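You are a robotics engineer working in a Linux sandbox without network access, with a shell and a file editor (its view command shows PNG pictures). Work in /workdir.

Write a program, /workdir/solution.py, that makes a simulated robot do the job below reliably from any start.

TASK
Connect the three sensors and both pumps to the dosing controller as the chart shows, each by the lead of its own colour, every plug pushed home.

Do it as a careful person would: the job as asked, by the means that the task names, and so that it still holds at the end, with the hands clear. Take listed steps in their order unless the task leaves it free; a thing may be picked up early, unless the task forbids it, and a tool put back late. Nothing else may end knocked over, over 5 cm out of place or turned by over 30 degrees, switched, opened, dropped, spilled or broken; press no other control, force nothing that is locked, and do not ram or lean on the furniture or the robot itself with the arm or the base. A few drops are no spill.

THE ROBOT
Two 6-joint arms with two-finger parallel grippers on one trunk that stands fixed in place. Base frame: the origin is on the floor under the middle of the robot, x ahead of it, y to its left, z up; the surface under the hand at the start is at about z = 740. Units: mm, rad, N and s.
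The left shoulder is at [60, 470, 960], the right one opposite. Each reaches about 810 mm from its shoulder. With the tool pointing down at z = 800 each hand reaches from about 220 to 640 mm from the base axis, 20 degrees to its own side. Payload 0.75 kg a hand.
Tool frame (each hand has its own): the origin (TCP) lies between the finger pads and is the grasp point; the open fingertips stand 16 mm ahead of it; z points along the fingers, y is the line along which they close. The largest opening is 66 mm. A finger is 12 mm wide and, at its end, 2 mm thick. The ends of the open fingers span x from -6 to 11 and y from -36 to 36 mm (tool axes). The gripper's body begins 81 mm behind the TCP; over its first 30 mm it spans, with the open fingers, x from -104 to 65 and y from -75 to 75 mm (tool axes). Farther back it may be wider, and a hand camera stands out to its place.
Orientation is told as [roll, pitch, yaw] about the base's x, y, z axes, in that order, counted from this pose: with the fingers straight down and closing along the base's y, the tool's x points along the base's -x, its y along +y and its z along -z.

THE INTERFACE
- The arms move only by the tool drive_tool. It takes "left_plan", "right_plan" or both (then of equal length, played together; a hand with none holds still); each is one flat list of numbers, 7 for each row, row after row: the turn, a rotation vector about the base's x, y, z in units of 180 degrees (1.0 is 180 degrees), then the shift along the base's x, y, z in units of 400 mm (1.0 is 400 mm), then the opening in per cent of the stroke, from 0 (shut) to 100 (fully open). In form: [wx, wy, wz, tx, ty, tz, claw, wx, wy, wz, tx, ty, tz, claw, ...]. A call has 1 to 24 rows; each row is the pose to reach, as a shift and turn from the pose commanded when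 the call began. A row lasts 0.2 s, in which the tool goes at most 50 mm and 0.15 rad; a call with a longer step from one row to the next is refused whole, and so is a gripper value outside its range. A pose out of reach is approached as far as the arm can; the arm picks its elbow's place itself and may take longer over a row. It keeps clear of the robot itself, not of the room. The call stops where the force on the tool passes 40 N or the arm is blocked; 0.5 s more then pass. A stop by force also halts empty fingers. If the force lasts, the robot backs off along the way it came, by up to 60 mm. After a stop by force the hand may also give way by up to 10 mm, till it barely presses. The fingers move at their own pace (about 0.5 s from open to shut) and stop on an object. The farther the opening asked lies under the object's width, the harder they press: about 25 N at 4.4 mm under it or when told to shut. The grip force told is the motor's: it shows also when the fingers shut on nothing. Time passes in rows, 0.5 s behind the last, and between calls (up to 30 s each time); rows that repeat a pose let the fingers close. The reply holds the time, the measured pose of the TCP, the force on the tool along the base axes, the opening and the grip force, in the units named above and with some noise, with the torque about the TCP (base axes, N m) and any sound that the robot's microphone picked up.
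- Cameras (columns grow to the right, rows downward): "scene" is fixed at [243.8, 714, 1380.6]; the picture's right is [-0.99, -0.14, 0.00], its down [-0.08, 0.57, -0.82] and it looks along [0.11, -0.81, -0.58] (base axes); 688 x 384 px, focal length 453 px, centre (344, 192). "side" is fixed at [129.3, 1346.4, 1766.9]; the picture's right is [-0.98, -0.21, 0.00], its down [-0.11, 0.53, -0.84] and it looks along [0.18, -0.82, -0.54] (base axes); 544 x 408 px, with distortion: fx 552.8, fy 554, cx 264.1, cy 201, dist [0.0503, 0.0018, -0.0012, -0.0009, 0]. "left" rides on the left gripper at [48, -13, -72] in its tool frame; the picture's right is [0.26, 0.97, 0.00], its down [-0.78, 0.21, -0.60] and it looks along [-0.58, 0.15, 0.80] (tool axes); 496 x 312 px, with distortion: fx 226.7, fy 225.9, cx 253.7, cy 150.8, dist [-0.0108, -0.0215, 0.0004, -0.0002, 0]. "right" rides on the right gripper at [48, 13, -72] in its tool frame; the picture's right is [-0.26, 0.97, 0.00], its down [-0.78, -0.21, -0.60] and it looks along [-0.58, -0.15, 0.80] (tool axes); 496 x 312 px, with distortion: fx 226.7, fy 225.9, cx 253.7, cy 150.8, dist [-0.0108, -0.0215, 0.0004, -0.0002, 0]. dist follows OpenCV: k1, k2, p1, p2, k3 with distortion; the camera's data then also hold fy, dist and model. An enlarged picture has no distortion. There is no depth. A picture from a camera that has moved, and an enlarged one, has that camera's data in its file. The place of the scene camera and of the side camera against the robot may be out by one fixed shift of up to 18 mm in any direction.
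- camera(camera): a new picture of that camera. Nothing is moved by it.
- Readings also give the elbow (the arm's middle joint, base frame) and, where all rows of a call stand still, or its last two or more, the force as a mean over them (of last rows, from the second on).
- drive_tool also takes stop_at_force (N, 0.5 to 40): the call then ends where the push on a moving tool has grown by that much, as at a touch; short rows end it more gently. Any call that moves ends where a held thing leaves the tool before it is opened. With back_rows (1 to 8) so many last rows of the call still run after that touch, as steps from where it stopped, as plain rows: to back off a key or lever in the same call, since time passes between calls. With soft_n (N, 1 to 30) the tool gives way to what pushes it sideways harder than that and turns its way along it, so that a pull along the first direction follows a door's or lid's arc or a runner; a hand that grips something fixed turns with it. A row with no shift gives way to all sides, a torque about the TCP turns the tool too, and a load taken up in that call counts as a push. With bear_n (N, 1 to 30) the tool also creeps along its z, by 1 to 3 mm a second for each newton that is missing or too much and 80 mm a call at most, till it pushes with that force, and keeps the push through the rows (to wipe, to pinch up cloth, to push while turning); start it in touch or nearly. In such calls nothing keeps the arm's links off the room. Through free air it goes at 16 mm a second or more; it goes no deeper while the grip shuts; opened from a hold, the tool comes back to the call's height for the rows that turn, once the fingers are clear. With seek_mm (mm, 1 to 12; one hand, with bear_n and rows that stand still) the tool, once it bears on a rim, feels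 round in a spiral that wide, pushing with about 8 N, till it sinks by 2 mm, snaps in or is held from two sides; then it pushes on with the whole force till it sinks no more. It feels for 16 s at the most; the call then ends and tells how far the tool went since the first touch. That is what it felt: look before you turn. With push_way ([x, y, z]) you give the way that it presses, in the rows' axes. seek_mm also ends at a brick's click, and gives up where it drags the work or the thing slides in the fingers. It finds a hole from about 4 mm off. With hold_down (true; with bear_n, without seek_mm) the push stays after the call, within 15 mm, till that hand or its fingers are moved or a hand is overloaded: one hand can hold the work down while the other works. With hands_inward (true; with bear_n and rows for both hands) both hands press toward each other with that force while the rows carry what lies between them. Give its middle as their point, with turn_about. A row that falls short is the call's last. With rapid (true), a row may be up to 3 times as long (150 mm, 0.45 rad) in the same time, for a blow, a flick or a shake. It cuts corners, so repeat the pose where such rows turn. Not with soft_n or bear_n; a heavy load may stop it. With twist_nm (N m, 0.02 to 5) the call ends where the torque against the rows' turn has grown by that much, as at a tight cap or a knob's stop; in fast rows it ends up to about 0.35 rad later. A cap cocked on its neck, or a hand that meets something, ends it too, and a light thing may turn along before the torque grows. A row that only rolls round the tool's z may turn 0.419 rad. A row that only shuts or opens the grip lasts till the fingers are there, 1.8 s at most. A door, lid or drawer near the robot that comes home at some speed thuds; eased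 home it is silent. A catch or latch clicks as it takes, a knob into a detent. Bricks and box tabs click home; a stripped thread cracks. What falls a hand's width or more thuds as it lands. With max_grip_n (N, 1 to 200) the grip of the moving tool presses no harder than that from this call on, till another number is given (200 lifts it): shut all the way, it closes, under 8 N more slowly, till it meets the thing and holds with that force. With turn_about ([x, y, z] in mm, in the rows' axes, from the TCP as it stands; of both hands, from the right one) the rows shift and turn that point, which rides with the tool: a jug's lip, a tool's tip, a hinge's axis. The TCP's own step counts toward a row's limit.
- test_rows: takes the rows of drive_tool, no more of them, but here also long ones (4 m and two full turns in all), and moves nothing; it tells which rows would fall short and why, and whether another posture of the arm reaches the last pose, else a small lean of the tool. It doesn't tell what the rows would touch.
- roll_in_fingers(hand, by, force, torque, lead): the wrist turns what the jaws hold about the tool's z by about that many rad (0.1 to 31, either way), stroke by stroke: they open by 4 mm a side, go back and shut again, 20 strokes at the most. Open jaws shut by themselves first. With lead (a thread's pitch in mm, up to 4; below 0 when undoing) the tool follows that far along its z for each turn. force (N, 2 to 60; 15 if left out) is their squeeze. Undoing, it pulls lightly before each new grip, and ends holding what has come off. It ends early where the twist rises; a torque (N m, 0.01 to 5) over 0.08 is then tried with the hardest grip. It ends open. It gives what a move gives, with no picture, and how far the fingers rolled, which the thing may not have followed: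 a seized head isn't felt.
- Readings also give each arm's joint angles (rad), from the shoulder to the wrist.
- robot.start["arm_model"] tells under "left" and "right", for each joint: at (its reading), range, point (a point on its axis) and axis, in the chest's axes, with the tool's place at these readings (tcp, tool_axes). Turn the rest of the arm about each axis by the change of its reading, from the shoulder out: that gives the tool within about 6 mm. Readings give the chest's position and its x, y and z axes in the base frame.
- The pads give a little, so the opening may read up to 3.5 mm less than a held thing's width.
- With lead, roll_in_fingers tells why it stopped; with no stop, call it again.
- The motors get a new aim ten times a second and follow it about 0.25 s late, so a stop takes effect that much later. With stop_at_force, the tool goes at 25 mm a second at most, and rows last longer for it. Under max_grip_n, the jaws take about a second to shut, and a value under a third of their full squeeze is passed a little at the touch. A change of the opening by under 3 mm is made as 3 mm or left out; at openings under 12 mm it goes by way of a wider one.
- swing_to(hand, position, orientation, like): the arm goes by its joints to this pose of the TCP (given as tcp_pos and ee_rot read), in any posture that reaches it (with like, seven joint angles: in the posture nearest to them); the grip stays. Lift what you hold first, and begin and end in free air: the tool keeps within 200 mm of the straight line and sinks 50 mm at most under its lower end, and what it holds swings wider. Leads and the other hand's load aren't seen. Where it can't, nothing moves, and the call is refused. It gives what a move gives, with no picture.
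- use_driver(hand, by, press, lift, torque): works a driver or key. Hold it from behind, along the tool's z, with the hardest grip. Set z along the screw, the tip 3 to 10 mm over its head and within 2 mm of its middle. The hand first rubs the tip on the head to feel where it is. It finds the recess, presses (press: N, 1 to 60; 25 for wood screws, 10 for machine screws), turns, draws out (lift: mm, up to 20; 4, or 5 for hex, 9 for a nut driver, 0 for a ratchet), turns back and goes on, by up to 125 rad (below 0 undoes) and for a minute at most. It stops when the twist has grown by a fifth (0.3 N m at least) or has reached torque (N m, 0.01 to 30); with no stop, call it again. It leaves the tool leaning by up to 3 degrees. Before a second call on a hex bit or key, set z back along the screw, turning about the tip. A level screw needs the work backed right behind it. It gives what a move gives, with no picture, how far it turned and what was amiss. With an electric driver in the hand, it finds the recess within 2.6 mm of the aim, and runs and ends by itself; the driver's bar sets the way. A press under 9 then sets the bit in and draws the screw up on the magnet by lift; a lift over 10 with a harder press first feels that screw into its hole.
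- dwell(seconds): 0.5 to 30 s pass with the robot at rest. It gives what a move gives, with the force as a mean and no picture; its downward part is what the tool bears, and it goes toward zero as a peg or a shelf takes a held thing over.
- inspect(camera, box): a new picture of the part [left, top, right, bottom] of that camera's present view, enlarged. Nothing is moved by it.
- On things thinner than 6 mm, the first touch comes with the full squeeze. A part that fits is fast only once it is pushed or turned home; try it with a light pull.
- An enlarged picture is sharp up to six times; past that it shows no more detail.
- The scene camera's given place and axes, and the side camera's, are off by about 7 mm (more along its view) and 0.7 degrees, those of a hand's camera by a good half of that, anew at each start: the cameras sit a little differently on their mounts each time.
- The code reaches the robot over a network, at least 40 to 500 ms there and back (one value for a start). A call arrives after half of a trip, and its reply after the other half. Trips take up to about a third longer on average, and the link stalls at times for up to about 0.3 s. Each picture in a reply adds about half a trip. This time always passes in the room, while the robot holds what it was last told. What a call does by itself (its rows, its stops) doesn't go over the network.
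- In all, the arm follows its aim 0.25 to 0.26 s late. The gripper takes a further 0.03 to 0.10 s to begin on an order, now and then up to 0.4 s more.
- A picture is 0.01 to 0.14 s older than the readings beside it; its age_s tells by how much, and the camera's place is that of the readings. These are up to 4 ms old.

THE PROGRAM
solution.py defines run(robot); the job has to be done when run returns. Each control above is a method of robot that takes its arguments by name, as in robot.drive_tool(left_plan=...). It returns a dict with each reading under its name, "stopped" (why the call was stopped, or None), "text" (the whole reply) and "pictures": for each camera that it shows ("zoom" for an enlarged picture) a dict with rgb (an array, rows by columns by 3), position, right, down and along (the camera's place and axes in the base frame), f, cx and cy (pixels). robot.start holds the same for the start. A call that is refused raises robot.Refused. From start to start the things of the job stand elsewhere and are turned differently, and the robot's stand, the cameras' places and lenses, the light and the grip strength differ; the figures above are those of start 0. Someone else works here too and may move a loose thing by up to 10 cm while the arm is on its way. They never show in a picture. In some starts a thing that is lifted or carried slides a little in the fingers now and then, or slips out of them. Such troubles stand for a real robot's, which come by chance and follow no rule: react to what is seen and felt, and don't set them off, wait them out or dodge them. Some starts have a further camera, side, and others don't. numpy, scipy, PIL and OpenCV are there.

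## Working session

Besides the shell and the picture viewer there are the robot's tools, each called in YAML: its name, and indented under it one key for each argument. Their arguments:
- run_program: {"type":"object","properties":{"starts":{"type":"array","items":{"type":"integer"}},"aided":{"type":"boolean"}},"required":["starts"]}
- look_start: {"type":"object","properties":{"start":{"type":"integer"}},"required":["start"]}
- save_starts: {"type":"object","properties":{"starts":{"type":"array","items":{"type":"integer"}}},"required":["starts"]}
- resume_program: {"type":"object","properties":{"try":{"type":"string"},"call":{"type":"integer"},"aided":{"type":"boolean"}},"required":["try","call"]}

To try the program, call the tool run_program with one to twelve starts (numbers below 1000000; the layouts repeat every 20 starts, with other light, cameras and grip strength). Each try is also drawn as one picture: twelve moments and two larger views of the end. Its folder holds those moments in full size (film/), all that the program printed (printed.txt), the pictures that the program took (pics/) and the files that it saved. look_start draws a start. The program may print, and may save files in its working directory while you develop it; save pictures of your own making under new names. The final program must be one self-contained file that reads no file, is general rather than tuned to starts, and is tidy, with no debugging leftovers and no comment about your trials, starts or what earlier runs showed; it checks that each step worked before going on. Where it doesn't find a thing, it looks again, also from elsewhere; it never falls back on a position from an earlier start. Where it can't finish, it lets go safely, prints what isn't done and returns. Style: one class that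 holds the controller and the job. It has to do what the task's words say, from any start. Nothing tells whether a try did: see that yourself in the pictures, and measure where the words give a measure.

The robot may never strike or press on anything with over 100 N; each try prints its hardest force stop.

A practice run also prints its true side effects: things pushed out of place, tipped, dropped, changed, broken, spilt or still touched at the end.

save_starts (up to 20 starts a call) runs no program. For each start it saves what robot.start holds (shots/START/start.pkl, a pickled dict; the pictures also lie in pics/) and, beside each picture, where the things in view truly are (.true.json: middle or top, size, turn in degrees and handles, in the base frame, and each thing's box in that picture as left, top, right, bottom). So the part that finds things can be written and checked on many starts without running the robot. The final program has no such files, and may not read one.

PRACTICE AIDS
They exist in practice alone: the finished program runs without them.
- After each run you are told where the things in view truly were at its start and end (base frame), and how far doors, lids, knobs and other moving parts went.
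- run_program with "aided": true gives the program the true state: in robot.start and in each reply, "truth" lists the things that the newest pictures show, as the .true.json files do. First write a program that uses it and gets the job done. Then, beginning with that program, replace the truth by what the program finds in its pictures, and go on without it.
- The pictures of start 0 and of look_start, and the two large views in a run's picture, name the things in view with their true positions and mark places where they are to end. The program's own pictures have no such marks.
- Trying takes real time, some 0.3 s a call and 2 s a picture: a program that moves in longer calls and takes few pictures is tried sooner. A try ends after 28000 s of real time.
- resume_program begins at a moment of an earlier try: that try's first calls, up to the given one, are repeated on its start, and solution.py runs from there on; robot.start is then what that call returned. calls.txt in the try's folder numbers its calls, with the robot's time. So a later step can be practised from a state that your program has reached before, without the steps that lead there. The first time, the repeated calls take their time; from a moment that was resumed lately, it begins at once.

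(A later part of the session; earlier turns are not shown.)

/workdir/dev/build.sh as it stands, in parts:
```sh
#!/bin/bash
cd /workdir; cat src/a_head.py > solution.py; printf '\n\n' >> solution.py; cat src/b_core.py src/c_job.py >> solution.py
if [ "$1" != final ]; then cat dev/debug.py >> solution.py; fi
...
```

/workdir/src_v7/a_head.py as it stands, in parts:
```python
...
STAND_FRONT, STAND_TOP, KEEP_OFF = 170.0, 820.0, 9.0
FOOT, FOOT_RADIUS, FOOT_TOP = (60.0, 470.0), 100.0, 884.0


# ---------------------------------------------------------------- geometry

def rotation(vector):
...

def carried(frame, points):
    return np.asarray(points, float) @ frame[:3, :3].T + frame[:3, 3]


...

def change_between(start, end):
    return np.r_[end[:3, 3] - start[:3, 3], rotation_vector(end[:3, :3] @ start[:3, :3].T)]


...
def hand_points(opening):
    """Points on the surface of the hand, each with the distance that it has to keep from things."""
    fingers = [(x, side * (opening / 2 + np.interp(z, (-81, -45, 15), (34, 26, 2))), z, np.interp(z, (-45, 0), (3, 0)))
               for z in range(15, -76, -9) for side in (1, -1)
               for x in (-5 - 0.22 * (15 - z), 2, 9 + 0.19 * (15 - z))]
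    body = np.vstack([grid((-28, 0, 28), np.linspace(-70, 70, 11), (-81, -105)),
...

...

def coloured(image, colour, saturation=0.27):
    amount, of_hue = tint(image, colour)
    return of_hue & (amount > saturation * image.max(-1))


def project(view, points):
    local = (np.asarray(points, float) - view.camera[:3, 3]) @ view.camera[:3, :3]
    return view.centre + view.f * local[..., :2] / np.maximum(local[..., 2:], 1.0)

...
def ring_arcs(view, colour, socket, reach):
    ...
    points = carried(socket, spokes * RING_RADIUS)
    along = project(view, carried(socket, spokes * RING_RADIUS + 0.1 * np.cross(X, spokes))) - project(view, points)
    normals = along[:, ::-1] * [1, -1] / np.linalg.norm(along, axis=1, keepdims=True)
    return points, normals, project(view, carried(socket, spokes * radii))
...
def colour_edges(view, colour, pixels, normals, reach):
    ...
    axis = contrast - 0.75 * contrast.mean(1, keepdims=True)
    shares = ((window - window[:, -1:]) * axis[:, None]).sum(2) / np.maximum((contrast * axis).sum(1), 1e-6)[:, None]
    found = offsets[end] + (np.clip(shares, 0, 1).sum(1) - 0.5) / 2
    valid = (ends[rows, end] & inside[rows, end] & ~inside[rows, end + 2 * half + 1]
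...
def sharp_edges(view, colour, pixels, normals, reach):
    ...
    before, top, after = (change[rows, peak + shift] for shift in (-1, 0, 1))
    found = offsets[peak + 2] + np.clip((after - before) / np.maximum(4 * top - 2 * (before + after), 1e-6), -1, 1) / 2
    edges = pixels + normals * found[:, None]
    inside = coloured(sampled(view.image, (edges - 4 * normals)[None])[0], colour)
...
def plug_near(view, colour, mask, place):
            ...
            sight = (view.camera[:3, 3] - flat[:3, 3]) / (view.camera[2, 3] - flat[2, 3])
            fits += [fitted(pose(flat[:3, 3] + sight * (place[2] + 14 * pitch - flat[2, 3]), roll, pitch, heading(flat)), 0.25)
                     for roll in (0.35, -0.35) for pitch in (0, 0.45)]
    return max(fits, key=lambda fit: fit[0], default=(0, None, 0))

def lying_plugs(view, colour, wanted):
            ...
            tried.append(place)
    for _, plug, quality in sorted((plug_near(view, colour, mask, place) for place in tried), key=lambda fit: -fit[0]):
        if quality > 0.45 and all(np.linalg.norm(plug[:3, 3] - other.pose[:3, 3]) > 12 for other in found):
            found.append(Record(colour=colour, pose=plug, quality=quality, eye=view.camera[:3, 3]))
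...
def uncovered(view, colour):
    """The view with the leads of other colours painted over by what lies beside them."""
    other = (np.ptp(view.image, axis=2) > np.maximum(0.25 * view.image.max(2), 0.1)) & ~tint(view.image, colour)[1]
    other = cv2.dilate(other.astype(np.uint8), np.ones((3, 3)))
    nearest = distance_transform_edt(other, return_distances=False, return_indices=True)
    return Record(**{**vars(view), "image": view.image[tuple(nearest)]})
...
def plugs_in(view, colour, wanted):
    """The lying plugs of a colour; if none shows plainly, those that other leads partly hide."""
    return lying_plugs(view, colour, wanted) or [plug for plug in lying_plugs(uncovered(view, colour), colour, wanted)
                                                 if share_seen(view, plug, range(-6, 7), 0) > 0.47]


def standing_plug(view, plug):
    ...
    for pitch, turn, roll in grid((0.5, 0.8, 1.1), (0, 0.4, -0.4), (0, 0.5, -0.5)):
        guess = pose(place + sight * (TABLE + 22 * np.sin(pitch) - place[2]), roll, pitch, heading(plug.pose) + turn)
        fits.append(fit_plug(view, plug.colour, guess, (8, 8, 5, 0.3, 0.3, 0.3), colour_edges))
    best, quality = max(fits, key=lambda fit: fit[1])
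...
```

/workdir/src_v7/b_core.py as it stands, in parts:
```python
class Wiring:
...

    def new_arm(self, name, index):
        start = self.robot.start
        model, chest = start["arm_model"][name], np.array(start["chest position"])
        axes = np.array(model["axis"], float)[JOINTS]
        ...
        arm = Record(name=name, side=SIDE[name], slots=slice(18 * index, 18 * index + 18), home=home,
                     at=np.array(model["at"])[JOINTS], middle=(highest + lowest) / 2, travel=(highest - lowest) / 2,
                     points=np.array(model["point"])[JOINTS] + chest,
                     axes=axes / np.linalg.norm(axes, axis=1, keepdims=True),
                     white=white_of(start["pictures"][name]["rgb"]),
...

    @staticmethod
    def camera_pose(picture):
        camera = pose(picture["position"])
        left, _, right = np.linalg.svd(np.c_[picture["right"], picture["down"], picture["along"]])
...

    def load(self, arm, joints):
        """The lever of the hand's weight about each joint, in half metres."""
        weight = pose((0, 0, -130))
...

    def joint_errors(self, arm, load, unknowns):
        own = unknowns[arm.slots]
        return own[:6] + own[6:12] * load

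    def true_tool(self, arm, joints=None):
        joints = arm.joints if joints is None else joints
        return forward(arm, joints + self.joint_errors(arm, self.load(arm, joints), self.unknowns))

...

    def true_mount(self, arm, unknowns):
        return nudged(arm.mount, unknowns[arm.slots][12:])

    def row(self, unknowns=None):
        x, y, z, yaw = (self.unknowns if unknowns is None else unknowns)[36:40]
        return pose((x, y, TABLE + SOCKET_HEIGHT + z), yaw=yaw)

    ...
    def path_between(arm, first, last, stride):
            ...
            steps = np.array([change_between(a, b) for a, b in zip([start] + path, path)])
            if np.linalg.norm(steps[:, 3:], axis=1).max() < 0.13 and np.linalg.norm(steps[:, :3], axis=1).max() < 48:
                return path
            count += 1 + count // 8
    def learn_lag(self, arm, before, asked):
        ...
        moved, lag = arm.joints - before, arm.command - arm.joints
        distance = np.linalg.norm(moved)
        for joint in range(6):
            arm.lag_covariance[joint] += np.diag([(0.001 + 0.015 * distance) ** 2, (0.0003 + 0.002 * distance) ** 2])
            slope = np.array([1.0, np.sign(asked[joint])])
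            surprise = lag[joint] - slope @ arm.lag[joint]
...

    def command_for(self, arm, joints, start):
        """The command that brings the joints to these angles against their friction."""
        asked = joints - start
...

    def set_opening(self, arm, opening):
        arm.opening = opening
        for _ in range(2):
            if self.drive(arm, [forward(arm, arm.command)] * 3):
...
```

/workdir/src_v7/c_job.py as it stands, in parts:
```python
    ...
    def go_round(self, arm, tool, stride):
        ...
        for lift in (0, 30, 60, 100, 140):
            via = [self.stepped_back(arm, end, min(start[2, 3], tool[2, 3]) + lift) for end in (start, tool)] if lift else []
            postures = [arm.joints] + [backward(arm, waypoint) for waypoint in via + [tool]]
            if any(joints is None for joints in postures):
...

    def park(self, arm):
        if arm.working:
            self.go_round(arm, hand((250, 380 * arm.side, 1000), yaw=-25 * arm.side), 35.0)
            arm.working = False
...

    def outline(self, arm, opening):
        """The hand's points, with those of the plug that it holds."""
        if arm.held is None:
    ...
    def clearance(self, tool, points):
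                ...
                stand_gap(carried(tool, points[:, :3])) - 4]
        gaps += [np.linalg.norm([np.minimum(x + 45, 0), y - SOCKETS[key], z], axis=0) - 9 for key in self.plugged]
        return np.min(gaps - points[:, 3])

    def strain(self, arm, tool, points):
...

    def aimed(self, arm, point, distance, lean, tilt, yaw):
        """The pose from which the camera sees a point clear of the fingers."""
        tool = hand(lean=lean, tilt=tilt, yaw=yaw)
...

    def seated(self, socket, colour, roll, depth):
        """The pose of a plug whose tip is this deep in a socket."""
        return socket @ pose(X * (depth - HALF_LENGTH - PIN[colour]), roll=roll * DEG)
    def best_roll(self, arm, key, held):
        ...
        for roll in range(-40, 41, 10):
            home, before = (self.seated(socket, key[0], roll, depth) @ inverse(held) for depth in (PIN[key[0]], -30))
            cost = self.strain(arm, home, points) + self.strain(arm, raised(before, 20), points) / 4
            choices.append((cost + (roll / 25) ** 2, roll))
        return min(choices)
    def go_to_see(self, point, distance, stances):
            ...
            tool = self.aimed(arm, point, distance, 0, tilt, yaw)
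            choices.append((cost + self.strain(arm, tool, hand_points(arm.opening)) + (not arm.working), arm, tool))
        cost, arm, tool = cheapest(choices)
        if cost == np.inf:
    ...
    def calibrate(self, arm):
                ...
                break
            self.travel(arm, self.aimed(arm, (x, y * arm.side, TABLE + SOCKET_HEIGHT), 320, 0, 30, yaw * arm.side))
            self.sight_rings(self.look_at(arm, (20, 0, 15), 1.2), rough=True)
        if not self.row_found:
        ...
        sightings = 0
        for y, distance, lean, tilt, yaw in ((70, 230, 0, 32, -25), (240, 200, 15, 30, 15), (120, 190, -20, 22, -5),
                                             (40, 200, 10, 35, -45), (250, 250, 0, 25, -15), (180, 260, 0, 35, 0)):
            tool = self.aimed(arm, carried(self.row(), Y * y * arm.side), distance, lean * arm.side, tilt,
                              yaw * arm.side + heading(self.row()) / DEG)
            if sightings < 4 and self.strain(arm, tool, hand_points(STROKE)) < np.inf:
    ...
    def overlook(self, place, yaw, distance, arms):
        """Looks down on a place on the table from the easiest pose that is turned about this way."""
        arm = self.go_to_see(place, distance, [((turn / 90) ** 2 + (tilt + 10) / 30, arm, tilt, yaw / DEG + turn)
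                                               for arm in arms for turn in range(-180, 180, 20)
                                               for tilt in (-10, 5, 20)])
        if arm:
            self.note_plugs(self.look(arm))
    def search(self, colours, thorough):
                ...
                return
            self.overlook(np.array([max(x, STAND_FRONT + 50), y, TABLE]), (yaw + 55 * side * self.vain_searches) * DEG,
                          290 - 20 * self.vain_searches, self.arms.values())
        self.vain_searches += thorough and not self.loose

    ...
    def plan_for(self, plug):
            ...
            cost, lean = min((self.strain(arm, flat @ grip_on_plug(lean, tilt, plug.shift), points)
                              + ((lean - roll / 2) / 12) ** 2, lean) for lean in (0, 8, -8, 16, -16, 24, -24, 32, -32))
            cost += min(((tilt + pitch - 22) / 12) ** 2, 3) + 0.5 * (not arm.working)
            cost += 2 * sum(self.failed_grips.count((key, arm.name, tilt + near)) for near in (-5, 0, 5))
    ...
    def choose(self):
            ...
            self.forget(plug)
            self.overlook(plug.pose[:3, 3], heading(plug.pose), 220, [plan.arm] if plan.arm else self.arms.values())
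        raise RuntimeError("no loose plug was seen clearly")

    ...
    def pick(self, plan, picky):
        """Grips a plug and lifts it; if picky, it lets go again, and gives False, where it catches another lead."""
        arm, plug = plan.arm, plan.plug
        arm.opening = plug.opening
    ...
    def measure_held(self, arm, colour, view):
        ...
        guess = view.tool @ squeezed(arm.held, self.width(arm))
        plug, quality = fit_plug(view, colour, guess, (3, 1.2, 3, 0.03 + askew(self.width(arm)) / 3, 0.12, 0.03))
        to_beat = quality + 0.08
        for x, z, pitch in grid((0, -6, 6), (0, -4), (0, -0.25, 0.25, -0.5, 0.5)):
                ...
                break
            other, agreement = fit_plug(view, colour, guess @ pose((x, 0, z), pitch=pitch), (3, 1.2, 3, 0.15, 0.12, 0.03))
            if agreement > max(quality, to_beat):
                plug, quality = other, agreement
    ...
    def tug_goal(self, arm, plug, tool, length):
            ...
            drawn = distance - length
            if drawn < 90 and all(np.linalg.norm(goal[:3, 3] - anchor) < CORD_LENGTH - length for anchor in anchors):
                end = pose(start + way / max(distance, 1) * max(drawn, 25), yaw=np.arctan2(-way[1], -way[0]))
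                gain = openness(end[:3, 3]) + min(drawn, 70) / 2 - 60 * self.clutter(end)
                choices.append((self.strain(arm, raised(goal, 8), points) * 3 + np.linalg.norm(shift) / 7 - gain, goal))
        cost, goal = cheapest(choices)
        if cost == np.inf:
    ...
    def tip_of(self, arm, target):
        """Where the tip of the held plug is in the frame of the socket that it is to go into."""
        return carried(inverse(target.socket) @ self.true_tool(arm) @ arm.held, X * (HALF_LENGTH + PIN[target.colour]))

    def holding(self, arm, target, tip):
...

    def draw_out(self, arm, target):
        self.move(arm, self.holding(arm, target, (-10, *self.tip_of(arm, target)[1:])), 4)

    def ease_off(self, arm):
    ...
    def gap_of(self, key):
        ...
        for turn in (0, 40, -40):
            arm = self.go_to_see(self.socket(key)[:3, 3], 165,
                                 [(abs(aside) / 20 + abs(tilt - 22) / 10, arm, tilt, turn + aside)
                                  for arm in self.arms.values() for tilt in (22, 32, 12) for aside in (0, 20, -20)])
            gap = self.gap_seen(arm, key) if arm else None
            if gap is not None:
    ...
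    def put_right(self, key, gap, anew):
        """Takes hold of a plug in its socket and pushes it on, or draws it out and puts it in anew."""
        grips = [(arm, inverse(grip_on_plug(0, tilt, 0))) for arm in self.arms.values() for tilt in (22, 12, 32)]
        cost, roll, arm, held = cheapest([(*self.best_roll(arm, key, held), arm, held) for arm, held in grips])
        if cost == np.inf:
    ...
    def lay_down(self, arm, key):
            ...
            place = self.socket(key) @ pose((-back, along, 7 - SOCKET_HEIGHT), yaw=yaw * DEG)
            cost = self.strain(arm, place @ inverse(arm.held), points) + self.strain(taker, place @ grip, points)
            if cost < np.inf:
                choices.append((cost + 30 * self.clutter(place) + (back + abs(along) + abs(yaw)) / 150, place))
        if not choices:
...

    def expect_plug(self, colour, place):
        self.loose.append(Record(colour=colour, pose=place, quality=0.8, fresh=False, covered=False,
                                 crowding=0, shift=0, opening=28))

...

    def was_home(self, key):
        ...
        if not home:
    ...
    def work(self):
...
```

```bash
cd /workdir; python3 - <<'E'
exec(open('dev/sub.py').read())
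sub('src/a_head.py',[
('''    fingers = [(x, side * (opening / 2 + np.interp(z, (-81, -45, 15), (34, 26, 2))), z, np.interp(z, (-45, 0), (3, 0)))
''','''    fingers = [(x, side * (opening / 2 + np.interp(z, (-81, -45, 15), (34, 26, 2))), z,
                np.interp(z, (-45, 0), (3, 0)))
'''),
('''    along = project(view, carried(socket, spokes * RING_RADIUS + 0.1 * np.cross(X, spokes))) - project(view, points)
''','''    further = carried(socket, spokes * RING_RADIUS + 0.1 * np.cross(X, spokes))
    along = project(view, further) - project(view, points)
'''),
('''    shares = ((window - window[:, -1:]) * axis[:, None]).sum(2) / np.maximum((contrast * axis).sum(1), 1e-6)[:, None]
''','''    whole = np.maximum((contrast * axis).sum(1), 1e-6)
    shares = ((window - window[:, -1:]) * axis[:, None]).sum(2) / whole[:, None]
'''),
('''    found = offsets[peak + 2] + np.clip((after - before) / np.maximum(4 * top - 2 * (before + after), 1e-6), -1, 1) / 2
''','''    curvature = np.maximum(4 * top - 2 * (before + after), 1e-6)
    found = offsets[peak + 2] + np.clip((after - before) / curvature, -1, 1) / 2
'''),
('''            fits += [fitted(pose(flat[:3, 3] + sight * (place[2] + 14 * pitch - flat[2, 3]), roll, pitch, heading(flat)), 0.25)
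                     for roll in (0.35, -0.35) for pitch in (0, 0.45)]
''','''            for roll, pitch in itertools.product((0.35, -0.35), (0, 0.45)):
                middle = flat[:3, 3] + sight * (place[2] + 14 * pitch - flat[2, 3])
                fits.append(fitted(pose(middle, roll, pitch, heading(flat)), 0.25))
'''),
('''    for _, plug, quality in sorted((plug_near(view, colour, mask, place) for place in tried), key=lambda fit: -fit[0]):
''','''    fits = [plug_near(view, colour, mask, place) for place in tried]
    for _, plug, quality in sorted(fits, key=lambda fit: -fit[0]):
'''),
('''    other = (np.ptp(view.image, axis=2) > np.maximum(0.25 * view.image.max(2), 0.1)) & ~tint(view.image, colour)[1]
    other = cv2.dilate(other.astype(np.uint8), np.ones((3, 3)))
''','''    vivid = np.ptp(view.image, axis=2) > np.maximum(0.25 * view.image.max(2), 0.1)
    other = cv2.dilate((vivid & ~tint(view.image, colour)[1]).astype(np.uint8), np.ones((3, 3)))
'''),
('''    return lying_plugs(view, colour, wanted) or [plug for plug in lying_plugs(uncovered(view, colour), colour, wanted)
                                                 if share_seen(view, plug, range(-6, 7), 0) > 0.47]
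''','''    return (lying_plugs(view, colour, wanted)
            or [plug for plug in lying_plugs(uncovered(view, colour), colour, wanted)
                if share_seen(view, plug, range(-6, 7), 0) > 0.47])
'''),
('''        guess = pose(place + sight * (TABLE + 22 * np.sin(pitch) - place[2]), roll, pitch, heading(plug.pose) + turn)
''','''        middle = place + sight * (TABLE + 22 * np.sin(pitch) - place[2])
        guess = pose(middle, roll, pitch, heading(plug.pose) + turn)
'''),
('''def coloured(image, colour, saturation=0.27):
''','''def coloured(image, colour, saturation=0.27):
    """A mask of the pixels that have a lead's colour."""
'''),
('''def project(view, points):
''','''def project(view, points):
    """The pixels at which points are seen."""
'''),
('''def carried(frame, points):
''','''def carried(frame, points):
    """Points that are given in a frame, in the axes that the frame is given in."""
'''),
('''def change_between(start, end):
''','''def change_between(start, end):
    """The six numbers that nudge one frame onto another."""
'''),
('''FOOT, FOOT_RADIUS, FOOT_TOP = (60.0, 470.0), 100.0, 884.0
''','''FOOT, FOOT_RADIUS, FOOT_TOP = (60.0, 470.0), 100.0, 884.0

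# When to give up: after so many attempts at a plug, unwanted stops of an arm, or rounds of checks.
MOST_STEPS, MOST_JOLTS, MOST_ROUNDS = 45, 15, 5
'''),
])
sub('src/b_core.py',[
('''                     at=np.array(model["at"])[JOINTS], middle=(highest + lowest) / 2, travel=(highest - lowest) / 2,
                     points=np.array(model["point"])[JOINTS] + chest,
''','''                     at=np.array(model["at"])[JOINTS], points=np.array(model["point"])[JOINTS] + chest,
                     middle=(highest + lowest) / 2, travel=(highest - lowest) / 2,
'''),
('''            if np.linalg.norm(steps[:, 3:], axis=1).max() < 0.13 and np.linalg.norm(steps[:, :3], axis=1).max() < 48:
''','''            shift, turn = np.linalg.norm(steps.reshape(-1, 2, 3), axis=2).max(0)
            if shift < 48 and turn < 0.13:
'''),
('''        distance = np.linalg.norm(moved)
        for joint in range(6):
            arm.lag_covariance[joint] += np.diag([(0.001 + 0.015 * distance) ** 2, (0.0003 + 0.002 * distance) ** 2])
''','''        distance = np.linalg.norm(moved)
        arm.lag_covariance += np.diag([0.001 + 0.015 * distance, 0.0003 + 0.002 * distance]) ** 2
        for joint in range(6):
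'''),
('''    def load(self, arm, joints):
''','''    @staticmethod
    def load(arm, joints):
'''),
('''    def joint_errors(self, arm, load, unknowns):
''','''    @staticmethod
    def joint_errors(arm, load, unknowns):
'''),
('''    def true_mount(self, arm, unknowns):
''','''    @staticmethod
    def true_mount(arm, unknowns):
'''),
('''    def command_for(self, arm, joints, start):
''','''    @staticmethod
    def command_for(arm, joints, start):
'''),
('''    def true_tool(self, arm, joints=None):
''','''    def true_tool(self, arm, joints=None):
        """Where the tool truly is when the joints read these angles, or the present ones."""
'''),
('''    def row(self, unknowns=None):
''','''    def row(self, unknowns=None):
        """The frame of the row of sockets."""
'''),
('''    def new_arm(self, name, index):
''','''    def new_arm(self, name, index):
        """All that is known of one arm: its model, its camera, its posture and what it holds."""
'''),
('''    def set_opening(self, arm, opening):
''','''    def set_opening(self, arm, opening):
        """Opens or shuts the fingers where they stand; gives the width that they reach."""
'''),
])
sub('src/c_job.py',[
('''            via = [self.stepped_back(arm, end, min(start[2, 3], tool[2, 3]) + lift) for end in (start, tool)] if lift else []
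''','''            height = min(start[2, 3], tool[2, 3]) + lift
            via = [self.stepped_back(arm, end, height) for end in (start, tool)] if lift else []
'''),
('''    def outline(self, arm, opening):
''','''    @staticmethod
    def outline(arm, opening):
'''),
('''    def aimed(self, arm, point, distance, lean, tilt, yaw):
''','''    @staticmethod
    def aimed(arm, point, distance, lean, tilt, yaw):
'''),
('''    def seated(self, socket, colour, roll, depth):
''','''    @staticmethod
    def seated(socket, colour, roll, depth):
'''),
('''        gaps += [np.linalg.norm([np.minimum(x + 45, 0), y - SOCKETS[key], z], axis=0) - 9 for key in self.plugged]
''','''        gaps += [np.linalg.norm([np.minimum(x + 45, 0), y - SOCKETS[key], z], axis=0) - 9
                 for key in self.plugged]
'''),
('''            home, before = (self.seated(socket, key[0], roll, depth) @ inverse(held) for depth in (PIN[key[0]], -30))
''','''            home, before = (self.seated(socket, key[0], roll, depth) @ inverse(held)
                            for depth in (PIN[key[0]], -30))
'''),
('''            choices.append((cost + self.strain(arm, tool, hand_points(arm.opening)) + (not arm.working), arm, tool))
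''','''            cost += self.strain(arm, tool, hand_points(arm.opening)) + (not arm.working)
            choices.append((cost, arm, tool))
'''),
('''            self.travel(arm, self.aimed(arm, (x, y * arm.side, TABLE + SOCKET_HEIGHT), 320, 0, 30, yaw * arm.side))
''','''            place = (x, y * arm.side, TABLE + SOCKET_HEIGHT)
            self.travel(arm, self.aimed(arm, place, 320, 0, 30, yaw * arm.side))
'''),
('''        for y, distance, lean, tilt, yaw in ((70, 230, 0, 32, -25), (240, 200, 15, 30, 15), (120, 190, -20, 22, -5),
                                             (40, 200, 10, 35, -45), (250, 250, 0, 25, -15), (180, 260, 0, 35, 0)):
''','''        for y, distance, lean, tilt, yaw in ((70, 230, 0, 32, -25), (240, 200, 15, 30, 15),
                                             (120, 190, -20, 22, -5), (40, 200, 10, 35, -45),
                                             (250, 250, 0, 25, -15), (180, 260, 0, 35, 0)):
'''),
('''        arm = self.go_to_see(place, distance, [((turn / 90) ** 2 + (tilt + 10) / 30, arm, tilt, yaw / DEG + turn)
                                               for arm in arms for turn in range(-180, 180, 20)
                                               for tilt in (-10, 5, 20)])
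''','''        stances = [((turn / 90) ** 2 + (tilt + 10) / 30, arm, tilt, yaw / DEG + turn)
                   for arm in arms for turn in range(-180, 180, 20) for tilt in (-10, 5, 20)]
        arm = self.go_to_see(place, distance, stances)
'''),
('''            self.overlook(np.array([max(x, STAND_FRONT + 50), y, TABLE]), (yaw + 55 * side * self.vain_searches) * DEG,
                          290 - 20 * self.vain_searches, self.arms.values())
''','''            place = np.array([max(x, STAND_FRONT + 50), y, TABLE])
            self.overlook(place, (yaw + 55 * side * self.vain_searches) * DEG, 290 - 20 * self.vain_searches,
                          self.arms.values())
'''),
('''                              + ((lean - roll / 2) / 12) ** 2, lean) for lean in (0, 8, -8, 16, -16, 24, -24, 32, -32))
''','''                              + ((lean - roll / 2) / 12) ** 2, lean) for lean in range(-32, 33, 8))
'''),
('''            self.overlook(plug.pose[:3, 3], heading(plug.pose), 220, [plan.arm] if plan.arm else self.arms.values())
''','''            arms = [plan.arm] if plan.arm else self.arms.values()
            self.overlook(plug.pose[:3, 3], heading(plug.pose), 220, arms)
'''),
('''        """Grips a plug and lifts it; if picky, it lets go again, and gives False, where it catches another lead."""
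''','''        """Grips a plug and lifts it; if picky, it lets go and gives False where it catches another lead."""
'''),
('''        plug, quality = fit_plug(view, colour, guess, (3, 1.2, 3, 0.03 + askew(self.width(arm)) / 3, 0.12, 0.03))
''','''        roll_spread = 0.03 + askew(self.width(arm)) / 3
        plug, quality = fit_plug(view, colour, guess, (3, 1.2, 3, roll_spread, 0.12, 0.03))
'''),
('''            other, agreement = fit_plug(view, colour, guess @ pose((x, 0, z), pitch=pitch), (3, 1.2, 3, 0.15, 0.12, 0.03))
''','''            slid = guess @ pose((x, 0, z), pitch=pitch)
            other, agreement = fit_plug(view, colour, slid, (3, 1.2, 3, 0.15, 0.12, 0.03))
'''),
('''            if drawn < 90 and all(np.linalg.norm(goal[:3, 3] - anchor) < CORD_LENGTH - length for anchor in anchors):
''','''            slack = all(np.linalg.norm(goal[:3, 3] - anchor) < CORD_LENGTH - length for anchor in anchors)
            if drawn < 90 and slack:
'''),
('''                choices.append((self.strain(arm, raised(goal, 8), points) * 3 + np.linalg.norm(shift) / 7 - gain, goal))
''','''                effort = self.strain(arm, raised(goal, 8), points) * 3 + np.linalg.norm(shift) / 7
                choices.append((effort - gain, goal))
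'''),
('''        return carried(inverse(target.socket) @ self.true_tool(arm) @ arm.held, X * (HALF_LENGTH + PIN[target.colour]))
''','''        plug = inverse(target.socket) @ self.true_tool(arm) @ arm.held
        return carried(plug, X * (HALF_LENGTH + PIN[target.colour]))
'''),
('''            arm = self.go_to_see(self.socket(key)[:3, 3], 165,
                                 [(abs(aside) / 20 + abs(tilt - 22) / 10, arm, tilt, turn + aside)
                                  for arm in self.arms.values() for tilt in (22, 32, 12) for aside in (0, 20, -20)])
''','''            stances = [(abs(aside) / 20 + abs(tilt - 22) / 10, arm, tilt, turn + aside)
                       for arm in self.arms.values() for tilt in (22, 32, 12) for aside in (0, 20, -20)]
            arm = self.go_to_see(self.socket(key)[:3, 3], 165, stances)
'''),
('''        grips = [(arm, inverse(grip_on_plug(0, tilt, 0))) for arm in self.arms.values() for tilt in (22, 12, 32)]
''','''        grips = itertools.product(self.arms.values(), [inverse(grip_on_plug(0, tilt, 0)) for tilt in (22, 12, 32)])
'''),
('''            cost = self.strain(arm, place @ inverse(arm.held), points) + self.strain(taker, place @ grip, points)
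''','''            cost = self.strain(arm, place @ inverse(arm.held), points)
            cost += self.strain(taker, place @ grip, points)
'''),
('''        for turn in range(5):
            while len(self.plugged) < len(SOCKETS) and steps < 45 and self.vain_searches <= turn and self.jolts < 15:
''','''        for rounds in range(MOST_ROUNDS):
            while (len(self.plugged) < len(SOCKETS) and self.vain_searches <= rounds
                   and steps < MOST_STEPS and self.jolts < MOST_JOLTS):
'''),
('self.jolts >= 15:','self.jolts >= MOST_JOLTS:'),
('''            print(f"not done: the {colour} lead is not home in the {DEVICE[colour] if end == 'device' else end}")
''','''            where = DEVICE[colour] if end == "device" else end
            print(f"not done: the {colour} lead is not home in the {where}")
'''),
('''    def park(self, arm):
''','''    def park(self, arm):
        """Takes an arm up and off to its own side."""
'''),
('''    def draw_out(self, arm, target):
''','''    def draw_out(self, arm, target):
        """Draws the pin straight back out of its hole."""
'''),
('''    def expect_plug(self, colour, place):
''','''    def expect_plug(self, colour, place):
        """Notes where to look for a plug that has left the fingers."""
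'''),
('''    def was_home(self, key):
''','''    def was_home(self, key):
        """Checks a plug, and leaves the hands clear if that goes wrong."""
'''),
])
sub('src/c_job.py',[('''        grips = itertools.product(self.arms.values(), [inverse(grip_on_plug(0, tilt, 0)) for tilt in (22, 12, 32)])
        cost, roll, arm, held = cheapest([(*self.best_roll(arm, key, held), arm, held) for arm, held in grips])
''','''        grips = [inverse(grip_on_plug(0, tilt, 0)) for tilt in (22, 12, 32)]
        cost, roll, arm, held = cheapest([(*self.best_roll(arm, key, held), arm, held)
                                          for arm in self.arms.values() for held in grips])
''')])
E
dev/build.sh final; awk 'length>112{print FILENAME":"FNR": "$0}' src/*.py; wc -l solution.py; sed -n 60,200p dev/debug.py | grep -o '_wrap("[a-z_]*"' | tr '\n' ' '
```

```text
1722 solution.py
_wrap("measure_held" _wrap("push_home" _wrap("press" _wrap("insert" _wrap("gap_seen" _wrap("rock" _wrap("shed_cord" _wrap("lay_down" _wrap("put_right" _wrap("tug" _wrap("tug_goal" _wrap("check_all" 
```

```bash
cd /workdir; dev/build.sh dev
```

```text
(no output)
```

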